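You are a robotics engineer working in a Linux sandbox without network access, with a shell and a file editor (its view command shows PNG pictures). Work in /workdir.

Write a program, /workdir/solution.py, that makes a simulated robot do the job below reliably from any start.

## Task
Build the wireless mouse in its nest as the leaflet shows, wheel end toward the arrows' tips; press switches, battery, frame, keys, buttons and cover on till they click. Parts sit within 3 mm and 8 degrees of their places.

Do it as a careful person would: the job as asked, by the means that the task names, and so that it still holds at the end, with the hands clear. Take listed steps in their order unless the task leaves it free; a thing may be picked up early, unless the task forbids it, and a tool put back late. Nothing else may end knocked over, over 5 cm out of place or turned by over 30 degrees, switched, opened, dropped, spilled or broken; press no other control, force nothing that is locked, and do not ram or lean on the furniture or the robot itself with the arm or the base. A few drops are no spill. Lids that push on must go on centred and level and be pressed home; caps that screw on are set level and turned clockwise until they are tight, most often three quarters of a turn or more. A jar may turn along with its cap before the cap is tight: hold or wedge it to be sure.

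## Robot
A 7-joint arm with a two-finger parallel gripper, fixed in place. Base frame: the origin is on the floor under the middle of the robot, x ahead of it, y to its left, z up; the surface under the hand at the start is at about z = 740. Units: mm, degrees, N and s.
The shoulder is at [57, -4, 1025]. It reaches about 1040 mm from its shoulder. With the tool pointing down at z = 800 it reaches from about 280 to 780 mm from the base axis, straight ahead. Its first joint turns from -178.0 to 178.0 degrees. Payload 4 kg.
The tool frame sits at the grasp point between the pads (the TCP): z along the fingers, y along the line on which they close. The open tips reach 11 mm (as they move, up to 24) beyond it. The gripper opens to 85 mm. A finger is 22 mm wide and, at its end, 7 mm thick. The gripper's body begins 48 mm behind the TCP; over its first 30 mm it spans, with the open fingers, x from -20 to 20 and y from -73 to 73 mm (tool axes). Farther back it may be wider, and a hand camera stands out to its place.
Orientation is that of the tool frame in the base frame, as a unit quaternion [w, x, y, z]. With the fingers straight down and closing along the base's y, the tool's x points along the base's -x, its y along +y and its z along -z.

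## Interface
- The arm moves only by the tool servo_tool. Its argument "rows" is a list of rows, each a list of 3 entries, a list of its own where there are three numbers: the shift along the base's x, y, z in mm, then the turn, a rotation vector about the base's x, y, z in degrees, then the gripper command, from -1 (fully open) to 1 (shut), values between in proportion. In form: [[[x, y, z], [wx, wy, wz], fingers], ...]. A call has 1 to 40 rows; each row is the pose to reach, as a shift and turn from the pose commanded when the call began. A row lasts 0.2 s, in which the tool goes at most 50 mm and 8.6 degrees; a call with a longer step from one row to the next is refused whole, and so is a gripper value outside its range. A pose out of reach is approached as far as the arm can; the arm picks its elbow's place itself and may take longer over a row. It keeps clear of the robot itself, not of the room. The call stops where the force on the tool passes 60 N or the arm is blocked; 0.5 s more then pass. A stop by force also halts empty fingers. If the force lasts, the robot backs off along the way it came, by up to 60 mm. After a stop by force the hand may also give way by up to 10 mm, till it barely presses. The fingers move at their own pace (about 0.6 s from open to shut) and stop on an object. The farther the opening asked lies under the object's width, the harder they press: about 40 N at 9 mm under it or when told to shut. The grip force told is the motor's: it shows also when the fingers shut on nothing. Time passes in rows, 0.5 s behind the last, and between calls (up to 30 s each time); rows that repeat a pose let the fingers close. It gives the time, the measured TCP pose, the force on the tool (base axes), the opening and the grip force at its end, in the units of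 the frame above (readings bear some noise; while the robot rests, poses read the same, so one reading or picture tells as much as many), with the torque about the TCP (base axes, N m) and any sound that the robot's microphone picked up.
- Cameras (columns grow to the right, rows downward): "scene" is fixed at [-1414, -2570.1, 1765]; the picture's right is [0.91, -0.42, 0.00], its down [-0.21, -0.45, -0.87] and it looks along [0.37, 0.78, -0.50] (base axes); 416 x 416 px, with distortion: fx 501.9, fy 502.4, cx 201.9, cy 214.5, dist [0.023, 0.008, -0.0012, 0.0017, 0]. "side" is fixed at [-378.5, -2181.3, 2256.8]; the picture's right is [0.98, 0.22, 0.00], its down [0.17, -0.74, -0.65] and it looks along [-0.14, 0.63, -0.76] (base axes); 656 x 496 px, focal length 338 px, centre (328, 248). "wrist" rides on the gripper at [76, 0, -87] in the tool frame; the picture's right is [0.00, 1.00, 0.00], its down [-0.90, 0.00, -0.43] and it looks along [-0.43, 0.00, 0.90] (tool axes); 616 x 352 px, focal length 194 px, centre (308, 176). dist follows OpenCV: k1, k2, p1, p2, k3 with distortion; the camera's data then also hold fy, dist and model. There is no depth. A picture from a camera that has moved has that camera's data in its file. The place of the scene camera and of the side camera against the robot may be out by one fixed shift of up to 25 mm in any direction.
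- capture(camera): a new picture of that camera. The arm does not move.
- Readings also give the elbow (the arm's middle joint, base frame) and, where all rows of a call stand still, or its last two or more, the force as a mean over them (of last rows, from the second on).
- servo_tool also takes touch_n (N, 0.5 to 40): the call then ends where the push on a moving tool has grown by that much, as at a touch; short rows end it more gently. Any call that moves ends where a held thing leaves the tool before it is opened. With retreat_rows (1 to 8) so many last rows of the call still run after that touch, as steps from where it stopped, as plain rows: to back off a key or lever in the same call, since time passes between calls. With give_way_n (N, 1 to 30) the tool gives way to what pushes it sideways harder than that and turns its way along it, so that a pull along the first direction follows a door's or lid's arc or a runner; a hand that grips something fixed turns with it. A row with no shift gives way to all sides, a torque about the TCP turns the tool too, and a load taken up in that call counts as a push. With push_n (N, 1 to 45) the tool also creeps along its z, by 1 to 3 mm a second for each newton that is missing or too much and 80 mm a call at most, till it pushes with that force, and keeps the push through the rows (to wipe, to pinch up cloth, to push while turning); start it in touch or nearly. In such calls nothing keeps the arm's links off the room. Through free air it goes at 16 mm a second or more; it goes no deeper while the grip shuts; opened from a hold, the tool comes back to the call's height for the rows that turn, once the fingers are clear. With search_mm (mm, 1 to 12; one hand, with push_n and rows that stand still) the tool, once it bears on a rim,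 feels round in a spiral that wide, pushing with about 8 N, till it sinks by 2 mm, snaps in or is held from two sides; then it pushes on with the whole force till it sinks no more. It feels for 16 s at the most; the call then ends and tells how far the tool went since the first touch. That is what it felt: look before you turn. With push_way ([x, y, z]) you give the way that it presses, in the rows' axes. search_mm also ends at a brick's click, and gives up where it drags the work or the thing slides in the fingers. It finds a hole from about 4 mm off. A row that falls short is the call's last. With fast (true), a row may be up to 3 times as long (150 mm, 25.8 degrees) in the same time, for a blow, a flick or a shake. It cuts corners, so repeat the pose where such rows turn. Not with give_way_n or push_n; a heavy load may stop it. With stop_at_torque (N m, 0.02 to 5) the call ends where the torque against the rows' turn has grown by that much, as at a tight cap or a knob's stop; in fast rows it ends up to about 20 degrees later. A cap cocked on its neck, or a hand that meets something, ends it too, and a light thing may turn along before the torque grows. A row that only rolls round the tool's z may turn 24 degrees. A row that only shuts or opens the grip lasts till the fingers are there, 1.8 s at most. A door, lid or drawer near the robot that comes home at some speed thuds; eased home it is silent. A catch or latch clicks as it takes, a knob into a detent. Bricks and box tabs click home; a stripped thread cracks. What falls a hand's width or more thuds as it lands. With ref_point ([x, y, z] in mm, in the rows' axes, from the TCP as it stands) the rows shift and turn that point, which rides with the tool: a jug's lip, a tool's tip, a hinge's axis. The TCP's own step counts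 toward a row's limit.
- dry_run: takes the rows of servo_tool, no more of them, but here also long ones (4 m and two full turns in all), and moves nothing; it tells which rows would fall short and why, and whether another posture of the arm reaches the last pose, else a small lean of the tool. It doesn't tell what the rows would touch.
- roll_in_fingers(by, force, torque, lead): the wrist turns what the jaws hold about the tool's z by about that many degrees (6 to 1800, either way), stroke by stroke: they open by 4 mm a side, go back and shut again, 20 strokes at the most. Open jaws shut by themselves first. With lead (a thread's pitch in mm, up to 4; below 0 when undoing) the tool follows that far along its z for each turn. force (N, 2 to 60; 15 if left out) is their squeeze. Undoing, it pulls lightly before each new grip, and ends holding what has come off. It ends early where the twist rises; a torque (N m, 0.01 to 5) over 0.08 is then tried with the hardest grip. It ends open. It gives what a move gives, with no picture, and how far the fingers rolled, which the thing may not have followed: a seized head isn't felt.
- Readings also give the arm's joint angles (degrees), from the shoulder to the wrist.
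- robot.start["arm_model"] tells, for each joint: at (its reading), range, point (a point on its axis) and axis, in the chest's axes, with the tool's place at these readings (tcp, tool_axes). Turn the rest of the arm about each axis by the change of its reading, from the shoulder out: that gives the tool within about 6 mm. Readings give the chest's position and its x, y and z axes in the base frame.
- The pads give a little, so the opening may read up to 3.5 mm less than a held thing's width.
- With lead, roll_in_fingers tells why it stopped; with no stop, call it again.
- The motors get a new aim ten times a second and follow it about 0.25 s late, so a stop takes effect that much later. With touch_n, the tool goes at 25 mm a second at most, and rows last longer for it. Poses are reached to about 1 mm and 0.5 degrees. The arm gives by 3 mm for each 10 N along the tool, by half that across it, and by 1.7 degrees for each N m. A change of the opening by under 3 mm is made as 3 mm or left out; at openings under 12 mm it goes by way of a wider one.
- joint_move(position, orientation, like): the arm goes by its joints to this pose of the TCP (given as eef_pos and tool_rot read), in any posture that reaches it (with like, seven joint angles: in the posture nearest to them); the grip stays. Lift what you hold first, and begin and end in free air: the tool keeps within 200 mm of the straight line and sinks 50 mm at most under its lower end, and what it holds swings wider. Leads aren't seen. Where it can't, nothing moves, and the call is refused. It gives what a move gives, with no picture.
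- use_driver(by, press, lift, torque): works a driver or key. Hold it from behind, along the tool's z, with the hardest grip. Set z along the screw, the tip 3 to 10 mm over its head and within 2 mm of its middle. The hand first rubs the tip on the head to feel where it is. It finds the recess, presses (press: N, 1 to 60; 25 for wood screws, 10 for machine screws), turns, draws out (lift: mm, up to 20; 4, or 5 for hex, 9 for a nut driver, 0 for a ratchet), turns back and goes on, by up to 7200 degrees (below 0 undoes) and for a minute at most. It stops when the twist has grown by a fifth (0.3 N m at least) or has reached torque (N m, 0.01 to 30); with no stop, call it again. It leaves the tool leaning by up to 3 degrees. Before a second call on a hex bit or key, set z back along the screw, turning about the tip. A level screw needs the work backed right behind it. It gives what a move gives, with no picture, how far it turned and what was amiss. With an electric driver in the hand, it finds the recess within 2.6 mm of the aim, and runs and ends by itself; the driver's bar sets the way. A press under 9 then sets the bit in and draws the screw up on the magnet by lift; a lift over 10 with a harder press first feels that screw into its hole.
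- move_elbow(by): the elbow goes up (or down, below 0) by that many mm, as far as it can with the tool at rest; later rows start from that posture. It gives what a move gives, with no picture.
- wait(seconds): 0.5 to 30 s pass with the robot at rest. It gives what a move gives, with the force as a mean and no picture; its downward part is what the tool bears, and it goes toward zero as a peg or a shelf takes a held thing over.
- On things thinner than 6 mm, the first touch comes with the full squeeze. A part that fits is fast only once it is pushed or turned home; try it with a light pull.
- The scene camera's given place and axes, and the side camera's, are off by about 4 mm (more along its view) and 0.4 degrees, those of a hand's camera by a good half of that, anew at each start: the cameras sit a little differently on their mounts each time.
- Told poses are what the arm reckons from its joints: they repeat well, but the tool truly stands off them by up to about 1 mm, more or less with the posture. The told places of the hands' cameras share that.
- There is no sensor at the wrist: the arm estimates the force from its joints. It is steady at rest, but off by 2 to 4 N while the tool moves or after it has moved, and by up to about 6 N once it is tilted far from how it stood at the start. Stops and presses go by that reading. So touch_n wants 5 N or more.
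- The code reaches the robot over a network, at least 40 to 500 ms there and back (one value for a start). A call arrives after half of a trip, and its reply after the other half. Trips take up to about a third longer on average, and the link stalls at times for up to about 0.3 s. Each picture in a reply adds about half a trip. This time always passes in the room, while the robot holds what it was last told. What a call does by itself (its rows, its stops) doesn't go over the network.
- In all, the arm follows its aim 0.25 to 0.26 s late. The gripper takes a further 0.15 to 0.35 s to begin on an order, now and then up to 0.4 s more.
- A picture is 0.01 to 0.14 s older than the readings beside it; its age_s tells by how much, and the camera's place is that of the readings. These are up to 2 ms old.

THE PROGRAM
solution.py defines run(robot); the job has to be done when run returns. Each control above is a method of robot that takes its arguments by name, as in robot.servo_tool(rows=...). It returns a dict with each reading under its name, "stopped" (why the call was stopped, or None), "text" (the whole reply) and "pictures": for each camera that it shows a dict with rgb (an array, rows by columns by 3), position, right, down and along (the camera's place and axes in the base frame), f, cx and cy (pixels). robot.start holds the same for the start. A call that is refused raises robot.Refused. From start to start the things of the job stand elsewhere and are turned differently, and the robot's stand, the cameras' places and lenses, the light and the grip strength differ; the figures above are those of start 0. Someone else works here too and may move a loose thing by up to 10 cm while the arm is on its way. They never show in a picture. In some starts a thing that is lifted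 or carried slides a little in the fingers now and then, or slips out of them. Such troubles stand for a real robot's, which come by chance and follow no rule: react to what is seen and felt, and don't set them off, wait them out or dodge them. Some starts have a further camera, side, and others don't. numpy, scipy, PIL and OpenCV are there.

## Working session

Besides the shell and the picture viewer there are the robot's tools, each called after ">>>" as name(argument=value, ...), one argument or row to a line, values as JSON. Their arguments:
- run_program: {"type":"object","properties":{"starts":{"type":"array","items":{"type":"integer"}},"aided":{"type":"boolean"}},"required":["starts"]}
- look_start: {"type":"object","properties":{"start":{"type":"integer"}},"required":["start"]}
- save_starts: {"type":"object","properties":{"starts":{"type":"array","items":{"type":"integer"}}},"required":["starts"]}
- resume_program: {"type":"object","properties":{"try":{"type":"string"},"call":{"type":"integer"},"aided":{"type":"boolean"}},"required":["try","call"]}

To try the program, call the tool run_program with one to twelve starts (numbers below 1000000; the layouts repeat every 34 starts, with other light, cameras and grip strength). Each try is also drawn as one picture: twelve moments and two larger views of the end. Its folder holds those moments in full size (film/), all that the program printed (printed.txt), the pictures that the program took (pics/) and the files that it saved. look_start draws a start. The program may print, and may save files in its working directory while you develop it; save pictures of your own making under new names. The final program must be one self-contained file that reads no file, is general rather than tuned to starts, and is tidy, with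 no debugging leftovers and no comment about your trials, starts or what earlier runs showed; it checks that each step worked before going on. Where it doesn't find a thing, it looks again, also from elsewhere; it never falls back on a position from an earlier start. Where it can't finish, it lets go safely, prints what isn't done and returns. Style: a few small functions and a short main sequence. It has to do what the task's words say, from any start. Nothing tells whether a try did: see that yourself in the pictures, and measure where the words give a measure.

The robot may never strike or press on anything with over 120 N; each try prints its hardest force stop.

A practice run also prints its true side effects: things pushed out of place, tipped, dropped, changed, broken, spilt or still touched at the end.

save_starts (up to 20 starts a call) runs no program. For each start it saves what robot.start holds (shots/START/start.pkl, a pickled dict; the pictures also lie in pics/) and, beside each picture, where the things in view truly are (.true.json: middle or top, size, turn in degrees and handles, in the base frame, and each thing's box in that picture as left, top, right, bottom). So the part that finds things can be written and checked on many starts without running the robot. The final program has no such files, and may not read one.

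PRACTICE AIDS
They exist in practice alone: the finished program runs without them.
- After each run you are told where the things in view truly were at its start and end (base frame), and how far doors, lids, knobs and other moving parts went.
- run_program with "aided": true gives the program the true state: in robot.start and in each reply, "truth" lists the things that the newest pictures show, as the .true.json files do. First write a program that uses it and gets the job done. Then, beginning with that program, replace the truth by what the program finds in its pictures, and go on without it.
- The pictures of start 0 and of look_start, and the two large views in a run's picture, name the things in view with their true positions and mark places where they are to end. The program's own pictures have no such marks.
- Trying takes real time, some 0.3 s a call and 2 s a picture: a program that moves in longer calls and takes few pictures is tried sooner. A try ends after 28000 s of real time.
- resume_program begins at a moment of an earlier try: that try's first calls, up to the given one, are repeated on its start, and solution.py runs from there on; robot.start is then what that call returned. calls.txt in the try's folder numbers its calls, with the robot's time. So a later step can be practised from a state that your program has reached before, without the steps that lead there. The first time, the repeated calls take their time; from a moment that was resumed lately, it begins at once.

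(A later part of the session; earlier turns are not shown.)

```bash
cd /workdir && cat src/g_handle.py
```

```text
# ---------------------------------------------------------------- finding loose parts

PATIENCE = 3    # after so many failed grasps at one part, another of its kind is preferred


def overlook(bench, point, slant=0):
    """A close view from above a point of the table, or from one side with this slant."""
    outward = bearing(point - bench.arm.shoulder)
    for lean, twist, side in itertools.product((0, 12, -12, 25, -25, 38, 50), (0, 30, -30, 60, -60), SIDES):
        tool = hand(0, 0, 0, outward + twist, lean)
        eye = at(*point[:2], bench.table + 160, outward + twist) @ shift(-160 * np.tan(np.radians(lean - 8)), 160 * side * slant)
        tool = shift(*(eye - tool @ MOUNT)[:3, 3]) @ tool
        tool = raised(tool, max(0, bench.table + 62 - tool[2, 3]))
        if bench.allows(tool):
            if bench.arm.gap < 40:
                bench.arm.open(85)
            return bench.look_from(tool)
    raise Trouble("it can't be looked at")


def silhouette(view, part, pose, margin):
    return covered(view.thing.shape, [view.project(apply(pose, part.shape.corners))], margin)


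def shows_colour(view, part, pose):
    """Whether a brightly coloured part's own colour, or the wheel's dark tread, shows where it would be in this pose."""
    v, u = np.nonzero(silhouette(view, part, pose, 0) & view.open)
    if part is WHEEL:
        return np.sum(view.colour[v, u, 1] < 0.7) > 0.2 * len(u)
    return part.signs[0, 3, 1] < 1 or len(u) > 9 and part.resembles(view.signs(u, v, pose[2, 3] + 6))


def stands_alone(view, part, pose):
    """Whether the part, in this pose, makes up most of a blob, or is on its stand."""
    outline = silhouette(view, part, pose, 0) & view.open
    _, labels = cv2.connectedComponents((view.thing & view.open).astype(np.uint8))
    blob = np.isin(labels, labels[outline & view.thing])
    return part.on_stand or (outline & blob).sum() > 0.45 * (outline | blob).sum()


def rock(part, pose, views, weight):
    """The best fit from tilts all about this pose."""
    for _ in range(3):
        guesses = [pose @ shift(*part.middle) @ turn(x, y) @ shift(*-part.middle) for x in (-4, 0, 4) for y in (-7, 0, 7)]
        fits = [fit(part.shape, guess, views, ANYHOW) for guess in guesses]
        pose, score = max(fits, key=lambda found: found[1] * weight(found[0]))
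    return pose, score


def search_tilted(bench, part, views, middle, weight=lambda pose: 1):
    """Seeks a part that lies tilted on other things, about this middle; a large one again about the best pose so far."""
    tilts = np.minimum(20, 900 / part.size[1::-1]) * [(x, y) for x in range(-2, 3) for y in range(-2, 3) if not x * y]
    rests = [part.resting(turn(*tilt) @ rest) for rest in part.rests[:1 if part.size.max() > 100 else None] for tilt in tilts]
    for _ in range(3):
        feet = np.unique(np.maximum(middle[2] - np.arange(0, 8 + part.size[2], 2.5), bench.table))
        points = np.vstack([around(np.r_[middle[:2], z], min(9, 2 + part.size.max() / 4)) for z in feet])
        pose, score = search(part, rests, views, points, ANYHOW, weight)
        if part.large:
            pose, score = rock(part, pose, views, weight)
        if score > 0.42 or not part.large:
            break
        middle = apply(pose, part.middle) + [0, 0, 5]
    return pose, score


def examine(bench, part, point, lost=False):
    """Looks closely for the part about a point of the table; gives its pose and the view, or None.

    It is sought at the blobs that resemble it, then at the point and, if it was lost there, wherever something new lies.
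    A second view is taken if the first leaves a doubt, or if the part may have fallen over.
    """
    views, point = [view := overlook(bench, point)], np.r_[point[:2], bench.table]
    blobs = [middle for middle, signs in view.things if part.resembles(signs) and np.linalg.norm(middle - point) < 50 + 60 * lost]
    blobs.sort(key=lambda middle: np.linalg.norm(middle - point))
    places = [("blob", around(np.r_[middle[:2], bench.table], 14)) for middle in blobs] or [("point", around(point, 14))]
    if lost:
        points = around(point, 90)
        new = cell(bench.ever_bare, points) & view.read(view.loose & part.tints(view), points + [0, 0, 3])
        places.append(("new", points[new]))
    disturbed = part.rests[1:] and any(kind is part and np.linalg.norm(point - left) < 110 for kind, left in bench.left)
    for reason, points in places:
        if not len(points):
            continue
        pose, score = search(part, part.rests[:1], [view], points)
        if score < 0.42 or disturbed or not shows_colour(view, part, pose):
            views = views if views[1:] else [view, overlook(bench, point, 0.55)]
            rests = [rest for rest in part.rests if disturbed or upright(rest) or not part.large]
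            pose, score = search(part, rests, views, points)
        if reason == "new" and part.large and score < 0.4 and len(points) > 150:
            leaning = search_tilted(bench, part, views, np.median(points, 0) + [0, 0, 8])
            pose, score = leaning if leaning[1] > max(score + 0.08, 0.36) else (pose, score)
        twin = {LEFT: RIGHT, RIGHT: LEFT}.get(part)
        rival = search(twin, twin.rests[:1], views, points)[1] - 0.1 * (not upright(pose)) if twin else 0
        least = max(rival, 0.31 if reason == "blob" or part.large else 0.38)
        coloured = any(shows_colour(each, part, pose) for each in views)
        alone = any(stands_alone(each, part, pose) for each in views)
        log("  examine", part.name, reason, len(views), score, coloured, alone, pose[:3, 3], bearing(pose[:, 1]) - 90, pose[2, 2], truth(part, pose))
        if score > least and coloured and (alone or reason != "point") and not bench.on_nest(pose[:3, 3]):
            view.others = view.thing & ~silhouette(view, part, pose, 3)
            return right_way_round(bench, part, pose, view) if part.spot else pose, view
    return None


def changes(bench, view, before):
    """A mask of the largest patch in which the nest looks other than before."""
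    pixels = np.indices(view.size).T.reshape(-1, 2)
    points = view.ground(pixels, bench.nest[2, 3] + 4).reshape(*view.thing.shape, 3)
    old, near = before.read(before.colour, points), np.ones((3, 3))
    change = np.maximum(view.colour - 1.08 * cv2.dilate(old, near), 0.92 * cv2.erode(old, near) - view.colour).max(2)
    dazzled = np.minimum(view.rgb, before.read(before.rgb, points)).min(2) > 205
    changed = cv2.morphologyEx(((change > 0.06) & ~dazzled & view.open).astype(np.uint8), cv2.MORPH_OPEN, np.ones((3, 3)))
    _, labels = cv2.connectedComponents(cv2.dilate(changed, np.ones((7, 7))))
    return (changed > 0) & (labels == np.bincount(labels[(changed > 0) & bench.on_nest(points)], minlength=1).argmax())


def examine_nest(bench, part):
    """Looks for the part where the nest has changed since the last step; gives its pose and a view, or None."""
    views = bench.overview()
    masks = [changes(bench, view, before) for view, before in zip(views, bench.reference)]
    log("  changed", [mask.sum() for mask in masks])
    if min(mask.sum() for mask in masks) < 50:
        return None
    rays = np.array([[view.ground(np.argwhere(mask)[:, ::-1], bench.nest[2, 3] + z).mean(0) for z in range(-7, 50)]
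                     for view, mask in zip(views, masks)])
    middle = rays[:, np.linalg.norm(rays[0] - rays[1], axis=1).argmin()].mean(0)
    for view, mask in zip(views, masks):
        view.open &= cv2.dilate(mask.astype(np.uint8), np.ones((int(part.size.max() / 2) + 3,) * 2)) > 0
        view.others = np.zeros_like(mask)

    def overlap(pose):
        outlines = np.array([silhouette(view, part, pose, 0) & view.open for view in views])
        return (outlines & masks).sum() / (outlines | masks).sum()

    pose, score = search_tilted(bench, part, views, middle, overlap)
    log("  on nest", score, overlap(pose), apply(inv(bench.nest), middle), apply(inv(bench.nest) @ pose, part.middle), bearing(pose[:, 1]) - 90, pose[2, :3], truth(part, pose))
    return (pose, views[0]) if score > 0.3 and overlap(pose) > 0.22 else None


def finds(bench, part, near):
    """Looks for a loose part where it was left, then from the nest outward; surveys the table again if need be."""
    if near is not None:
        yield examine(bench, part, near, lost=True)
    for turned in (6, -6, None):
        tried = []
        while points := [middle for middle, signs in bench.sightings if part.resembles(signs)
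                         and all(np.linalg.norm(middle - old) > 20 for old in tried)]:
            tried.append(min(points, key=lambda point: np.linalg.norm(point - bench.nest[:3, 3])))
            yield examine(bench, part, tried[-1])
        if turned is not None:
            log("  NOTE survey")
            bench.survey(turned)
    for point in [point for kind, point in bench.left if kind is part][::-1]:
        yield examine(bench, part, point, lost=True)


def locate(bench, part, near):
    """A loose part's pose and a view of it; one that the hand has failed at again and again comes last."""
    doubtful = []
    for pose, view in filter(None, finds(bench, part, near)):
        if sum(apart(pose, tool) < 15 + part.size.max() / 2 for tool in bench.failed) < PATIENCE:
            return pose, view
        doubtful.append((pose, view))
    if not doubtful:
        raise Missing(f"no {part.name} is to be seen")
    del bench.failed[:-2]
    return doubtful[-1]


def whiteness(view, part, pose):
    """How much the middle of the part's top stands out white."""
    points = np.array([[(x, s * part.spot[0], part.size[2] + 0.2) for s in (-1, 0, 1)] for x in np.linspace(-1, 1, 5)])
    if (view.camera - pose)[:3, 3] @ pose[:3, 2] < part.size[2] + 10:
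        return 0.0
    pale = cv2.remap(view.colour.min(2), view.project(apply(pose, points)).astype(np.float32), None, cv2.INTER_LINEAR)
    return np.mean(pale[:, 1] - pale[:, ::2].max(1))


def right_way_round(bench, part, pose, view):
    """Finds the face of a box that has the white spot, from the sides too; if none shows it, it is underneath."""
    ways = [pose @ shift(*part.middle) @ turn(*angles) @ shift(*-part.middle) for angles in [(), *part.spot[1]]]
    white = np.array([whiteness(view, part, way) for way in ways])
    for k in np.argsort(-white):
        tools = [hand(*apply(pose, part.middle)[:2], bench.table + 55, bearing(ways[k][:3, 2]) + off) for off in (0, 40, -40)]
        tool = next(filter(bench.allows, tools), None)
        if white.max() < 0.15 and abs(ways[k][2, 2]) < 0.5 and tool is not None:
            view = bench.look_from(tool)
            white[k] = whiteness(view, part, fit(part.shape, ways[k], [view], ON_TABLE)[0])
    log("  white", white)
    return ways[np.argmax(white + [0.15 * (way[2, 2] < -0.5) for way in ways])]


# ---------------------------------------------------------------- taking parts and putting them down

TIPPED, ROLLED = 68, 80     # the greatest leans at which the hand puts a small and a large part down


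class Grasp:
    """A hold on a part that lies in this pose: the fingers come to it askew and rolled by some degrees, open by some play."""

    def __init__(self, part, pose, hold, skew, roll, play):
        self.part, self.pose, self.hold, self.skew, self.roll, self.play = part, pose, hold, skew, roll, play
        self.gap = min(85, hold[1] + play + min(24, part.size.max()) * np.sin(np.radians(abs(skew))))
        self.risk = abs(skew) * (1 + hold[1] / 10) + roll ** 2 * hold[1] / 25 - play

    def tool(self, pose):
        tips = nudged(pose @ self.hold[0], [0, 0, 0, 0, 0, self.skew])
        rise = (self.gap / 2 + 4) * np.sin(np.radians(abs(self.roll)))
        return nudged(tips, [0, 0, rise, *self.roll * np.cross(tips[:3, 1], [0, 0, 1])]) @ shift(z=-tip_depth(self.hold[1]))

    def crowding(self, bench, view):
        """How many points of the fingers would come down on other things, and of the mouse would be in their way."""
        tool, tip = self.tool(self.pose), tip_depth(self.gap)
        soles = apply(tool, [(x, s * (self.gap / 2 + out), tip - back) for x in (-11, -5, 0, 5, 11)
                             for s in SIDES for out, back in ((1, 0), (4, 0), (8, 0), (8, 8), (14, 11))])
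        low = soles[:, 2] < bench.table + 12
        soles[:, 2] = bench.table + 3
        x, y, z = apply(inv(tool), bench.edges).T
        swept = (abs(x) < 11) & (abs(y) > self.hold[1] / 2) & (abs(y) < self.gap / 2 + np.where(z < tip - 8, 15, 7.5))
        return view.read(view.others, soles)[low].sum() + 10 * np.sum(swept & (z < tip_depth(self.hold[1]))) ** 0.5

    def snags(self, bench, view):
        """The crowding, and more if this grasp has failed before."""
        tool = self.tool(self.pose)
        failures = sum(np.linalg.norm((tool - old)[:3] * [12, 12, 12, 1]) < 4 for old in bench.failed)
        return self.crowding(bench, view) + 8 * failures

    def effort(self, bench, view):
        _, _, _, twist, _, lean, _ = bench.arm.polar(self.tool(self.pose))
        return self.risk + 5 * self.snags(bench, view) + abs(lean) / 3 + abs(twist) / 30


def easiest(bench, view, part, pose, holds, skews=(0,), rolls=(0,)):
    """The easiest way to take a part by one of these holds, or None if the arm can take none."""
    grasps = [Grasp(part, pose, *way) for way in itertools.product(holds, skews, rolls, (12, 8, 5))]
    best, least = None, np.inf
    for grasp in sorted(grasps, key=lambda grasp: grasp.risk):
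        if grasp.risk < least and bench.allows(grasp.tool(pose)) and (effort := grasp.effort(bench, view)) < least:
            best, least = grasp, effort
    return best


def take(bench, grasp, above):
    """Looks at the part once more from just over it, then grips and lifts it."""
    if not grasp:
        raise Trouble("it is out of reach")
    arm, part, pose, width = bench.arm, grasp.part, grasp.pose, grasp.hold[1]
    log("  grasp skew", grasp.skew, "roll", grasp.roll, "play", grasp.play, "crowd", grasp.crowding(bench, above), arm.polar(grasp.tool(pose))[[0, 3, 5]], width)
    bench.failed.append(grasp.tool(pose))
    arm.open(grasp.gap)
    view = bench.look_from(raised(grasp.tool(pose), 26))
    seen, score = fit(part.shape, pose, [view], ON_TABLE)
    if score < 0.35 or apart(seen, pose) > 3:
        raise Trouble("it has been moved")
    pose, _ = fit(part.shape, pose, [above, view], [3, 3, 0.5, 0.01, 0.01, 8], reaches=(2, 1.5, 1.25))
    goal = grasp.tool(pose)
    arm.feel(goal, 7, pace=3)
    if arm.tool[2, 3] - goal[2, 3] > 1.6:
        raise Trouble("the fingers met something")
    if width > 20:
        arm.open(width - 6)
    if arm.gap > width - 4:
        arm.open(0)
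    miss = (inv(arm.tool) @ goal)[:3, 3]
    log("  grip t", arm.reading["clock"], arm.gap, width, miss, "hover", score, (seen - pose)[:3, 3])
    if not width - 4 < arm.gap < width + 2.5:
        raise Trouble("the fingers missed it")
    bench.failed.pop()
    bench.sightings = [(middle, signs) for middle, signs in bench.sightings if np.linalg.norm((middle - pose[:3, 3])[:2]) > 16]
    arm.part, arm.held = part, shift(miss[0], 0, miss[2] + tip_depth(width)) @ inv(grasp.hold[0])
    arm.go(raised(goal, 22), pace=8)


def look_at_held(bench):
    """A view, with the held part's pose in the fingers brought up to date; it must not have slid far."""
    arm, view = bench.arm, bench.look()
    pose = view.tool @ arm.held
    spread = [2, 0.3, 1 if arm.part in (LEFT, RIGHT) else 0.1, 0.3, 0.3, 2]
    seen, score = fit(arm.part.shape, pose, [view], spread, axes=view.tool)
    tilted, other = max((fit(arm.part.shape, view.tool @ shift(z=21) @ turn(y=12 * s) @ shift(z=-20) @ arm.held, [view],
                             [3, 0.3, 3, 0.3, 8, 2], axes=view.tool) for s in SIDES), key=lambda found: found[1])
    new = inv(view.tool) @ seen
    log("  held", (new - arm.held)[:3, 3], rotvec(new @ inv(arm.held)), score, "slid", rotvec(inv(view.tool) @ tilted @ inv(arm.held))[1], other, truth(arm.part, seen))
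    if score < 0.3 or apart(seen, pose) > 2.2 or (other > score + 0.2 and np.linalg.norm(rotvec(inv(seen) @ tilted)) > 7):
        raise Trouble("it has slid in the fingers")
    arm.held = new
    return view


def let_go(arm, gap):
    arm.part = arm.held = None
    arm.open(gap)


def free_spot(bench, lean):
    """The tool's pose for putting the held part down with this lean, where the table is bare under the whole hand,
    and the point at which the part will come to rest.
    """
    arm, part, space = bench.arm, bench.arm.part, room(~bench.bare)
    spots = bench.points()[::4, ::4][(space > part.size.max() / 2 + 26)[::4, ::4] & (bench.headroom > 130)[::4, ::4]]
    spots = spots[abs(np.linalg.norm(spots[:, :2] - arm.shoulder[:2], axis=1) - 505) < 165]
    spots = spots[np.argsort(np.linalg.norm(spots - (arm.aim + bench.nest)[:3, 3] / 2, axis=1))]
    for twists in ((0, 25, -25), (55, -55, 85, -85)):
        for spot, twist in itertools.product(spots, twists):
            heading = bearing(spot - arm.shoulder) + twist
            tool = hand(0, 0, 0, heading, lean)
            corners = apply(tool @ arm.held, part.shape.corners)
            fall = apply(turn(z=heading), [-0.3 * np.ptp(corners[:, 2]) * (lean > TIPPED), 0, 0])
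            tool = shift(*spot - fall - np.r_[corners.mean(0)[:2], corners[:, 2].min()]) @ tool
            balls = apply(tool, HAND[:, :3])
            if (bench.allows(tool) and bench.allows(raised(tool, 65)) and (lean <= TIPPED or bench.allows(tool @ shift(z=-45)))
                    and np.all((cell(space, balls) > HAND[:, 3]) | (balls[:, 2] - HAND[:, 3] > bench.table + 22))):
                log("  spot", spot, twist, lean)
                return tool, spot
    raise Trouble("there is no free spot to put it")


def set_down(bench, lean):
    """Puts the held part on a free spot, with the fingers leaning that much, and notes where it is."""
    arm, (tool, spot) = bench.arm, free_spot(bench, lean)
    radius, angle = arm.polar(tool)[:2]
    upright_over, leaning_over = arm.unpolar(min(radius - 30, 640), angle, bench.table + 130), raised(tool, 105)
    if lean > 25:
        bench.travel(upright_over)
        arm.swing(leaning_over)
    bench.travel(raised(tool, 25))
    if not arm.feel(raised(tool, 4), 5, pace=4):
        arm.feel(raised(tool, -4), 5)
    bench.left.append((arm.part, spot))
    let_go(arm, arm.gap + 12)
    arm.go(arm.aim @ shift(z=-45) if lean > TIPPED else raised(arm.aim, 15), pace=8)
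    if lean > 25:
        arm.go(raised(arm.aim, (leaning_over - arm.aim)[2, 3]))
        arm.swing(upright_over)


# ---------------------------------------------------------------- standing parts up, and fetching them into reach

def turned_holds(part, holds):
    """These holds, on every side of the part that looks the same."""
    return [(turn(z=angle) @ tips, width) for tips, width in holds for angle in part.turns]


def tipping_holds(part, pose, table):
    """Holds with the pads' corners by which a lying part is tipped over, so that its top comes up."""
    lean = -12 if part is KEY else 0
    corners = apply(pose, part.shape.corners)
    for axis, side in itertools.product((0, 1), SIDES):
        way = side * np.cross(pose[:3, axis], [0, 0, 1])
        if abs(pose[2, axis]) < 0.2 and way @ pose[:3, 2] > -0.1 and (np.ptp(corners @ way) < 30 or part.large):
            face = corners[(part.shape.corners - part.middle)[:, axis] > part.size[axis] / 2 - 0.45].mean(0)
            face -= pose[:3, axis] * part.size[axis] / 2
            for cover in np.arange(4, 0, -0.25):
                corner = np.r_[(face - cover * way)[:2], max(face[2] - cover, table + 0.7 - 21.4 * np.sin(np.radians(lean)))]
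                tips = hand(*corner, bearing(way), lean) @ shift(x=10.7)
                if apply(hand(0, 0, 0, 0, TIPPED) @ shift(x=10.7) @ inv(tips), corners)[:, 2].min() < -1.8:
                    break
            yield inv(pose) @ tips, part.size[axis]


def rolling_holds(part, pose, table):
    """Holds by its sides by which a large part that is upside down is rolled over its lower end."""
    heading = bearing(np.copysign(1, pose[2, 1]) * pose[:3, 1])
    tips, width = next(hold for hold in (part.hold, *part.others) if abs(hold[0][0, 1]) > 0.9 and hold[1] > 20)
    for lean, along in itertools.product((-30, -24), (5, -3, 13)):
        yield inv(pose) @ at(*(pose @ tips)[:2, 3], table + 1.5, heading) @ hand(along, 0, 0, 0, lean) @ shift(x=-10.7), width


def moving_holds(part, pose, steepest):
    """Holds for moving a part as it lies, with the fingers leaning more and more."""
    if pose[2, 2] > 0.85:
        holds = turned_holds(part, [*part.others, part.hold])[::max(1, len(part.turns) // 4)]
    else:
        middle, heights = apply(pose, part.middle), apply(pose, part.shape.corners)[:, 2]
        axes = min((pose @ turn(z=angle) for angle in part.turns), key=lambda turned: abs(turned[2, 0]))
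        shallow = heights.max() - (3.8 if part.spot else 7.5)
        depths = {max(heights.min() + 0.8, middle[2] - 5), middle[2] - 1.5, max(middle[2] - 1.5, shallow)}
        holds = [(inv(pose) @ hand(*middle[:2], z, bearing(axes[:3, axis]) + 90), part.size[axis]) for z in sorted(depths)
                 for axis in range(3) if abs(axes[2, axis]) < max(0.4, abs(axes[2, :3]).min() + 0.1) and part.size[axis] < 70]
    for (tips, width), flip, lean in itertools.product(holds, (0, 180), range(-30, steepest + 1, 10)):
        corner = np.copysign(10.7, lean)
        for along in (-corner * (1 - abs(lean) / 40) + off for off in ([0] if lean else [0, 7, -7])):
            yield tips @ turn(z=flip) @ shift(x=along) @ turn(y=lean) @ shift(x=corner), width


def pick_up(bench, part, hold, near=None):
    """Finds a part, stands it up or fetches it if need be, and takes it by this hold."""
    arm = bench.arm
    for _ in range(5):
        pose, view = locate(bench, part, near)
        roll = pose[2, 2] < -0.7 and part.large
        righting_holds = rolling_holds if roll else tipping_holds
        holds = turned_holds(part, [hold]) if upright(pose) else righting_holds(part, pose, bench.table)
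        grasp = direct = easiest(bench, view, part, pose, holds)
        if not direct or direct.snags(bench, view):
            fetch = easiest(bench, view, part, pose, moving_holds(part, pose, 60), range(-24, 25, 6), range(-8, 9, 4))
            if fetch and (not direct or fetch.snags(bench, view) < direct.snags(bench, view)):
                grasp = fetch
        if not grasp:
            bench.failed.extend(PATIENCE * [pose])
        take(bench, grasp, view)
        if grasp is direct and upright(pose):
            arm.held = arm.held @ grasp.hold[0] @ inv(hold[0])
            return look_at_held(bench)
        rise = np.degrees(np.arccos(np.clip(pose[2, 2], -1, 1))) if grasp is direct else 0
        set_down(bench, min(ROLLED if roll else TIPPED, arm.polar(grasp.tool(pose))[5] + rise))
        near = bench.left[-1][1]
    raise Trouble("it couldn't be brought into a position to take it")
```

```bash
cd /workdir && cat src/f_bench.py src/h_fit.py src/z_main.txt
```

```text
# ---------------------------------------------------------------- the bench

CELL = 4
CELLS = np.stack(np.meshgrid(np.arange(-100, 1200, CELL), np.arange(-1000, 1100, CELL), indexing="ij"), -1)
HAND = np.array([(0, 0, 5, 22), (0, 35, -15, 30), (0, -35, -15, 30), (0, 42, -55, 33), (0, -42, -55, 33), (0, 0, -100, 45),
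                 (72, 25, -95, 28), (72, -25, -95, 28), (0, 0, -170, 52), (0, 0, -240, 52), (0, 0, -310, 60)], float)


def cell(layer, points):
    """A map's values at these points."""
    index = np.clip(np.rint((points[..., :2] - CELLS[0, 0]) / CELL).astype(int), 0, np.array(layer.shape) - 1)
    return layer[index[..., 0], index[..., 1]]


def room(blocked):
    """How far each cell is from a blocked one."""
    return CELL * cv2.distanceTransform((~blocked).astype(np.uint8), cv2.DIST_L2, 5)


def large_patches(cells):
    """Those of the cells that lie in a square of them, turned any way, that is wider than the nest."""
    corners = [apply(at(25, 25, 0, angle), level(rect(0, 0, 30, 30), 0))[:, :2] for angle in range(0, 90, 6)]
    squares = [covered((51, 51), [square], 0).astype(np.uint8) for square in corners]
    return np.any([cv2.morphologyEx(cells.astype(np.uint8), cv2.MORPH_OPEN, square) for square in squares], 0)


def spot_nest(view, z):
    """The nest's rough pose, from its two orange arrows on a light plate; None if it doesn't show."""
    red, green, blue = np.moveaxis(view.rgb, -1, 0)
    orange = (red > 1.22 * blue) & (red > 1.12 * green) & (red > 90)
    _, _, stats, middles = cv2.connectedComponentsWithStats(orange.astype(np.uint8))
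    arrows = view.ground(middles[1:][stats[1:, 4] >= 3], z)
    inside = level(list(itertools.product(np.linspace(-44, 44, 5), np.linspace(-70, 70, 7))), 0)
    beside = level([(x, y) for x in range(-60, 61, 20) for y in range(-88, 89, 22) if abs(x) == 60 or abs(y) == 88], 0)
    best, nest = 0.6, None
    for a, b in itertools.permutations(arrows, 2):
        if abs(np.linalg.norm(b - a) - 82) < 6:
            pose = at(*(a + b) / 2, bearing(b - a)) @ shift(y=-30.7)
            light = view.read(view.thing & (view.rgb.min(2) > 80), apply(pose, inside)).mean()
            merit = light * (1 - view.read(view.thing, apply(pose, beside)).mean())
            if merit > best:
                best, nest = merit, pose
    return nest


class Bench:
    """What is known of the table: the nest, where parts were seen, what is bare, and what has been fitted."""

    def __init__(self, arm):
        self.arm, self.table = arm, 740.2
        self.bare = np.zeros(CELLS.shape[:2], bool)
        self.ever_bare = self.bare.copy()
        self.sightings = []     # (middle, size and colour) of things on the mat
        self.left = []          # (part, point) where the hand has put one down or lost one
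        self.failed = []        # poses of the tool in which it didn't get hold of a part
        self.fitted = []        # the steps that are done
        self.nest = self.headroom = self.reference = self.edges = None

    def look(self):
        """Takes a picture and brings the map and the sightings up to date."""
        view, points = self.arm.view(), self.points()
        shown = view.read(view.open, points) & (view.slant(points) < 1.25)
        bare = ~view.read(view.thing, points)
        self.bare[shown] = bare[shown]
        self.ever_bare |= shown & bare
        nest = [] if self.edges is None else [np.r_[self.edges, apply(self.nest, NEST.corners - [0, 0, 10])]]
        view.loose = view.thing & ~covered(view.thing.shape, map(view.project, nest), 1)
        view.things = [(middle, signs) for middle, signs in view.blobs(self.table + 6) if kinds(signs)]
        crowded = cv2.dilate((view.thing | ~view.open).astype(np.uint8), np.ones((9, 9))) > 0
        self.sightings = [(middle, signs) for middle, signs in self.sightings if view.read(crowded, middle)
                          and all(np.linalg.norm(middle - new) > 15 for new, _ in view.things)] + view.things
        return view

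    def points(self):
        return np.dstack([CELLS, np.full(self.bare.shape, self.table)])

    def find_nest(self, first):
        """Finds the nest in the picture of the start, or else from high over the table."""
        arm = self.arm
        if first:
            self.nest = spot_nest(arm.view(arm.robot.start["pictures"]["wrist"]), self.table + 10)
        else:
            self.nest = None
            arm.go(raised(arm.aim, max(0, self.table + 150 - arm.aim[2, 3])))
        arm.swing(arm.unpolar(430, 0, self.table + 300))
        for radius, angle in itertools.product((520, 600), (0, 45, -45, 22, -22)):
            if self.nest is None:
                arm.go(arm.unpolar(radius, angle, self.table + 300))
                self.nest = spot_nest(arm.view(), self.table + 10)
        if self.nest is None:
            raise Trouble("the nest wasn't found")

    def survey(self, turned=0):
        """Looks the table over in three arcs, and learns where tall things stand."""
        arm = self.arm
        radius, angle = arm.polar(self.nest)[:2]
        arcs = ((360, 12, (-51, -17, 17, 51)), (490, 12, (50, 25, 0, -25, -50)),
                (np.clip(radius + 50, 580, 660), 22, (-42, -21, 0, 21, 42)))
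        for reach, lean, angles in arcs:
            for side in angles:
                self.look_from(arm.unpolar(reach, angle + side + turned, self.table + 210, 0, 0, lean, 0))
        behind = apply(inv(self.nest), self.points())[..., 1] > -100
        self.headroom = room(large_patches(binary_fill_holes(~self.ever_bare & behind)))

    def calibrate(self):
        """Finds how the camera sits on the tool, and the nest's exact pose, from views all round the nest."""
        arm, views = self.arm, []
        for heading, back, height in ((0, 50, 55), (90, 25, 80), (90, 70, 48), (180, 50, 55), (260, 25, 80), (260, 55, 48)):
            self.travel(self.nest @ turn(z=heading) @ hand(-back, 0, height, 0))
            views.append(arm.view())

        def scene(values):
            mount = MOUNT @ shift(*values[6:9]) @ turn(*values[9:])
            return [(view, view.tool @ mount, shape, pose, ()) for view in views
                    for shape, pose in ((NEST, nudged(self.nest, values)), (view.fingers, view.tool))]

        values, score = align(scene, [20, 20, 0.3, 0.01, 0.01, 20, 5, 5, 8, 1, 1, 1], (12, 9, 7, 5, 3, 2, 1.5, 1.25, 1.25))
        if score < 0.5:
            raise Trouble("the camera couldn't be calibrated on the nest")
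        arm.mount, self.nest = MOUNT @ shift(*values[6:9]) @ turn(*values[9:]), nudged(self.nest, values)
        self.table = self.nest[2, 3] - 10
        log("calib", values, score, self.nest[:3, 3])

    def clear(self, pose):
        """Whether the hand, in this pose, is clear of the leaflets, which lean away from the robot."""
        balls = apply(pose, HAND[:, :3])
        lean = 0.6 * (balls[:, 2:] - self.table) * self.nest[:3, 1]
        return self.headroom is None or np.all(cell(self.headroom, balls - lean) > HAND[:, 3] + 4)

    def allows(self, pose):
        """Whether the hand can come down to this pose."""
        return all(self.arm.reaches(p) and self.clear(p) for p in (pose, raised(pose, 40)))

    def travel(self, goal):
        """Moves to the goal over the things on the table, and round the leaflet if need be."""
        arm = self.arm
        arm.raise_elbow()
        below = tip_depth(arm.gap) + (12 if arm.part else 0)
        height = max(self.table + 48 + below, min(arm.aim[2, 3], goal[2, 3]))
        start, end = (raised(pose, max(0, height - pose[2, 3])) for pose in (arm.aim, goal))
        for back in (0, 40, 80, 140, 220):
            drawn = [shift(*-back * self.nest[:3, 1]) @ pose for pose in (start, end)]
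            drawn = [new if arm.reaches(new) else old for new, old in zip(drawn, (start, end))]
            poses = [start, *drawn, end, goal] if back else [start, end, goal]
            if all(self.clear(pose) for pose, _ in arm.path(poses, 25)[:-1] if apart(pose, start) > 5 < apart(pose, end)):
                return arm.go(*poses, pace=32 if arm.part else 45)
        raise Trouble("there is no clear way")

    def look_from(self, pose):
        self.travel(pose)
        return self.look()

    def overview(self):
        """Two views of the whole nest, always from the same places."""
        self.arm.open(85)
        return [self.look_from(self.nest @ hand(-44, y, 56, 0)) for y in (-55, 20)]

    def remember(self, views):
        """Keeps what the nest looks like now, and where the edges of the things in it run."""
        self.reference, self.edges = views, np.vstack([apply(pose, shape.points) for shape, pose in self.bodies()])

    def spare_clicks(self):
        """How many clicks more have been heard than the fitted parts account for."""
        return self.arm.clicks - sum(step.press is not None for step in self.fitted)

    def on_nest(self, points):
        return (abs(apply(inv(self.nest), points))[..., :2] < [50, 76]).all(-1)

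    def bodies(self, nest=None):
        """The shapes and poses of the nest and of what is fitted in it."""
        nest = self.nest if nest is None else nest
        return [(NEST, nest)] + [(step.part.shape, nest @ step.place) for step in self.fitted]


def kinds(signs):
    return [part for part in PARTS if part.resembles(signs)]


# ---------------------------------------------------------------- fitting parts

class Step:
    """A part's place in the mouse.

    entry: how high over its place it may meet its guides; lodged: how high over it it is surely in them.
    press: where the shut finger tips press it home.
    """

    def __init__(self, part, place, entry, lodged, press=None, hold=None, play=4.0):
        self.part, self.place, self.entry, self.lodged = part, shift(*place), entry, lodged
        self.press, self.hold, self.play = press, hold or part.hold, play


STEPS = [
    Step(BOTTOM, (0, 0, 0), 10, 2.5, play=10),
    Step(LENS, (0, -3.5, 2.4), 3, 1.2),
    Step(BOARD, (0, 15.55, 7.8), 10.5, 2),
    Step(SWITCH, (-0.3, 10.9, 9.4), 3, 3.3, hand(4.5, 0, 6.5, 0), grip(3, 0, 3, 0, 12.6), play=3),
    *(Step(SWITCH, (s * 16.45, 32.8, 9.4), 3, 1.8, hand(s * 6.5, 0, 6.5, 0), play=3) for s in SIDES),
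    Step(WHEEL, (0, 33.5, 16.3), 14, 1.4),
    *(Step(WEIGHT, (x, -36.6, 2.4), 5, 2.5) for x in (-14, 0, 14)),
    Step(BATTERY, (0, -21.7, 2.4), 5, 2.8, hand(0, 2, 12.2, 90)),
    Step(FRAME, (0, 0, 7.7), 23, 2.8, hand(0, 5, 15, 90), play=10),
    *(Step(KEY, (0, y, 19.9), 4, 2.2, hand(0, -5, 15.1, 90)) for y in (13.3, 2)),
    Step(LEFT, (-17.05, 23.8, 19.5), 10, 6, hand(-2, 8, 10.3, 0)),
    Step(RIGHT, (17.05, 23.8, 19.5), 10, 6, hand(2, 8, 10.3, 0)),
    Step(COVER, (0, -30.9, 19.5), 5, 3.5, hand(0, 5, 16.3, 0), play=10),
]


def mouse_pose(bench, *views):
    """The pose of the nest with all that is fitted in it, as these views show it."""
    arm = bench.arm
    held = [(arm.part.shape, views[0].tool @ arm.held)] if arm.part else []

    def scene(values):
        bodies = bench.bodies(nudged(bench.nest, values))
        return [(view, view.camera, *body, bodies + held) for view in views for body in bodies if body[0] is not BOTTOM.shape]

    values, score = align(scene, [0.5, 0.5, 0.01, 0.01, 0.01, 0.4], (2.5, 2, 1.5, 1.25))
    log("  base", (inv(bench.nest) @ nudged(bench.nest, values))[:3, 3], values[5], score)
    return nudged(bench.nest, values)


def insert(bench, step):
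    """Sets the held part into its guides, feeling for them if it lands on a rim."""
    arm = bench.arm
    for _ in range(2):
        bench.travel(raised(bench.nest @ step.place @ inv(arm.held), max(step.entry, 10) + 14))
        seat = mouse_pose(bench, look_at_held(bench)) @ step.place
        goal = seat @ inv(arm.held)
        if step.part is COVER:
            arm.go(*(seat @ shift(0, -2.5, z) @ inv(arm.held) for z in (20, step.entry + 1.5)), pace=8)
        arm.land(raised(goal, step.entry + 1.5))
        arm.feel(raised(goal, -4), 6)
        log("  DEPTH", (inv(seat) @ arm.tool @ arm.held)[:3, 3])
        if (arm.tool - goal)[2, 3] > step.lodged:
            arm.servo([(arm.aim, arm.twist)] * 2, push_n=8, search_mm=3)
            arm.relax()
            log("  NOTE SEARCH", (inv(seat) @ arm.tool @ arm.held)[:3, 3], arm.reading["stopped"])
        if bench.spare_clicks() > 0 or (arm.tool - goal)[2, 3] <= step.lodged:
            let_go(arm, step.hold[1] + step.play)
            return arm.go(raised(arm.aim, 24), pace=6)
        arm.go(raised(arm.aim, step.entry + 4), pace=6)
    raise Trouble("it won't go into its place")


def press(arm, tips):
    """Presses with the shut fingers, up to three times, till there is a click."""
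    tool, clicks = tips @ shift(z=-tip_depth(0)), arm.clicks
    arm.open(0)
    for force in (32, 32, 38):
        arm.go(raised(tool, max(25, (arm.aim - tool)[2, 3])), raised(tool, 7))
        arm.feel(raised(tool, -6), 6)
        log("  TOP", (arm.tool - tool)[2, 3])
        arm.feel(raised(arm.aim, -30), force)
        height = (arm.tool - tool)[2, 3]
        log("  PRESSED", (arm.tool - tool)[:3, 3], "CLICK" if arm.clicks > clicks else "NOCLICK")
        arm.go(raised(tool, 25), pace=8)
        if arm.clicks > clicks:
            return
    if abs(height) > 0.7:
        raise Trouble("it doesn't click")


def check_seated(bench, step):
    """Makes sure that the part lies in its place, and presses it home if it has to click; gives the last views."""
    views = bench.overview()
    if bench.spare_clicks() > 0:
        return views
    seat = mouse_pose(bench, *views) @ step.place
    pose, score = fit(step.part.shape, seat, views, [3, 3, 2, 0.01, 0.01, 8], bench.bodies())
    log("  SEAT", (inv(seat) @ pose)[:3, 3], rotvec(inv(seat) @ pose)[2], score, truth(step.part, pose))
    if score < 0.25 or apart(pose, seat) > 3 or abs(rotvec(inv(seat) @ pose)[2]) > 8:
        raise Trouble("it isn't in its place")
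    if step.press is None:
        return views
    press(bench.arm, seat @ step.press)
    return bench.overview()


def press_again(bench):
    """If a catch has come undone: presses the fitted parts that the frame doesn't cover, till it has clicked again."""
    parts = [step.part for step in bench.fitted]
    first = min(parts.index(FRAME) + 1, len(parts) - 1) if FRAME in parts else 0
    for step in reversed(bench.fitted[first:]):
        if step.press is not None and bench.spare_clicks() < 0:
            log("  NOTE press again", step.part.name)
            tips = bench.nest @ step.place @ step.press
            bench.travel(raised(tips, 50))
            with contextlib.suppress(Trouble):
                press(bench.arm, tips)


def withdraw(bench):
    """Opens the hand, and takes it up and out of a steep lean."""
    arm = bench.arm
    let_go(arm, min(85, arm.gap + 8))
    arm.go(raised(arm.aim, 25), pace=8)
    if arm.polar(arm.aim)[5] > 40:
        radius, angle = arm.polar(arm.aim)[:2]
        arm.go(raised(arm.aim, max(0, bench.table + 130 - arm.aim[2, 3])))
        arm.swing(arm.unpolar(min(radius - 30, 620), angle, bench.table + 130))


def lies_in_place(bench, step, pose, view):
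    """Whether a part that was found in the nest lies in its own place, the right way round."""
    part, off = step.part, inv(bench.nest @ step.place) @ pose
    askew = min(np.linalg.norm(rotvec(off @ turn(z=angle))) for angle in part.turns)
    face_up = not part.spot or whiteness(view, part, pose) > 0.15
    return np.linalg.norm(off[:2, 3]) < 2.5 and off[2, 3] < step.lodged + 1 and askew < 16 and face_up


def put_back(bench):
    """Puts the held part on the table; gives the point where it lies."""
    arm = bench.arm
    arm.go(raised(arm.aim, 20), pace=8)
    set_down(bench, np.clip(arm.polar(arm.aim)[5], -30, TIPPED))
    return bench.left[-1][1]


def recover(bench, step, may_stay):
    """After a mishap: gets the part onto the table, and gives the point about which it should be.

    If it may stay, and lies in its place, it is left there and no point is given.
    """
    arm, part = bench.arm, step.part
    if not arm.part:
        bench.left.append((part, np.r_[arm.tool[:2, 3], bench.table]))
        withdraw(bench)
        if bench.spare_clicks() > 0:
            return None
        if not (found := examine_nest(bench, part)):
            return bench.left[-1][1]
        pose, view = found
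        if may_stay and lies_in_place(bench, step, pose, view):
            log("  NOTE stays")
            return None
        take(bench, easiest(bench, view, part, pose, moving_holds(part, pose, 30), range(-45, 46, 15)), view)
    return put_back(bench)


def install(bench, step):
    """Takes a part and fits it, over again if something goes wrong."""
    log("==", step.part.name, "call", REC.n)
    bench.failed = []
    for attempt in range(12):
        try:
            near = recover(bench, step, may_stay=attempt % 2) if attempt else None
            if near is not None or not attempt:
                press_again(bench)
                pick_up(bench, step.part, step.hold, near)
                sabotage(bench, step)
                insert(bench, step)
            views = check_seated(bench, step)
            bench.fitted.append(step)
            return bench.remember(views)
        except Trouble as trouble:
            log("  TROUBLE", REC.n, trouble, "t", bench.arm.reading["clock"], "in nest", (inv(bench.nest) @ bench.arm.tool)[:3, 3])
            reason = trouble
    raise Missing(f"the {step.part.name} couldn't be fitted: {reason}")


def prepare(bench):
    """Finds the nest and the parts, and calibrates the hand camera."""
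    for turned in (0, 6, -6):
        try:
            bench.find_nest(first=not turned)
            bench.survey(turned)
            bench.calibrate()
            return bench.remember(bench.overview())
        except Trouble as trouble:
            log("  TROUBLE", REC.n, trouble)
            reason = trouble
    raise Missing(reason)


def park(bench):
    """Puts down what the hand still holds, and takes it well clear of everything."""
    arm = bench.arm
    with contextlib.suppress(Trouble):
        if arm.part:
            put_back(bench)
    with contextlib.suppress(Trouble):
        withdraw(bench)
        arm.go(raised(arm.aim, 30))
        bench.travel(arm.unpolar(430, arm.polar(arm.aim)[1], bench.table + 250))


def build(bench, first=0):
    try:
        if not first:
            prepare(bench)
        for k, step in enumerate(STEPS):
            if k >= first and k < LAST:
                checkpoint(bench, k)
                install(bench, step)
        print("The mouse is built." if bench.spare_clicks() >= 0 else "All parts are in, but one of them hasn't clicked home.")
    except Missing as reason:
        log("GAVE UP", reason)
        print(f"Stopped: {reason}. Not fitted:", ", ".join(step.part.name for step in STEPS[len(bench.fitted):]))
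    park(bench)


def run(robot):
    build(Bench(Arm(robot)))
def report(bench):
    if len(bench.fitted) < len(STEPS):
        print("Not fitted:", ", ".join(step.part.name for step in STEPS[len(bench.fitted):]))
    elif bench.spare_clicks() < 0:
        print("All parts are in, but one of them hasn't clicked home.")
    else:
        print("The mouse is built.")


def run(robot):
    bench = Bench(Arm(robot))
    try:
        prepare(bench)
        for step in STEPS:
            install(bench, step)
    except Exception as reason:
        print(f"Stopped: {reason}.")
    park(bench)
    report(bench)
```

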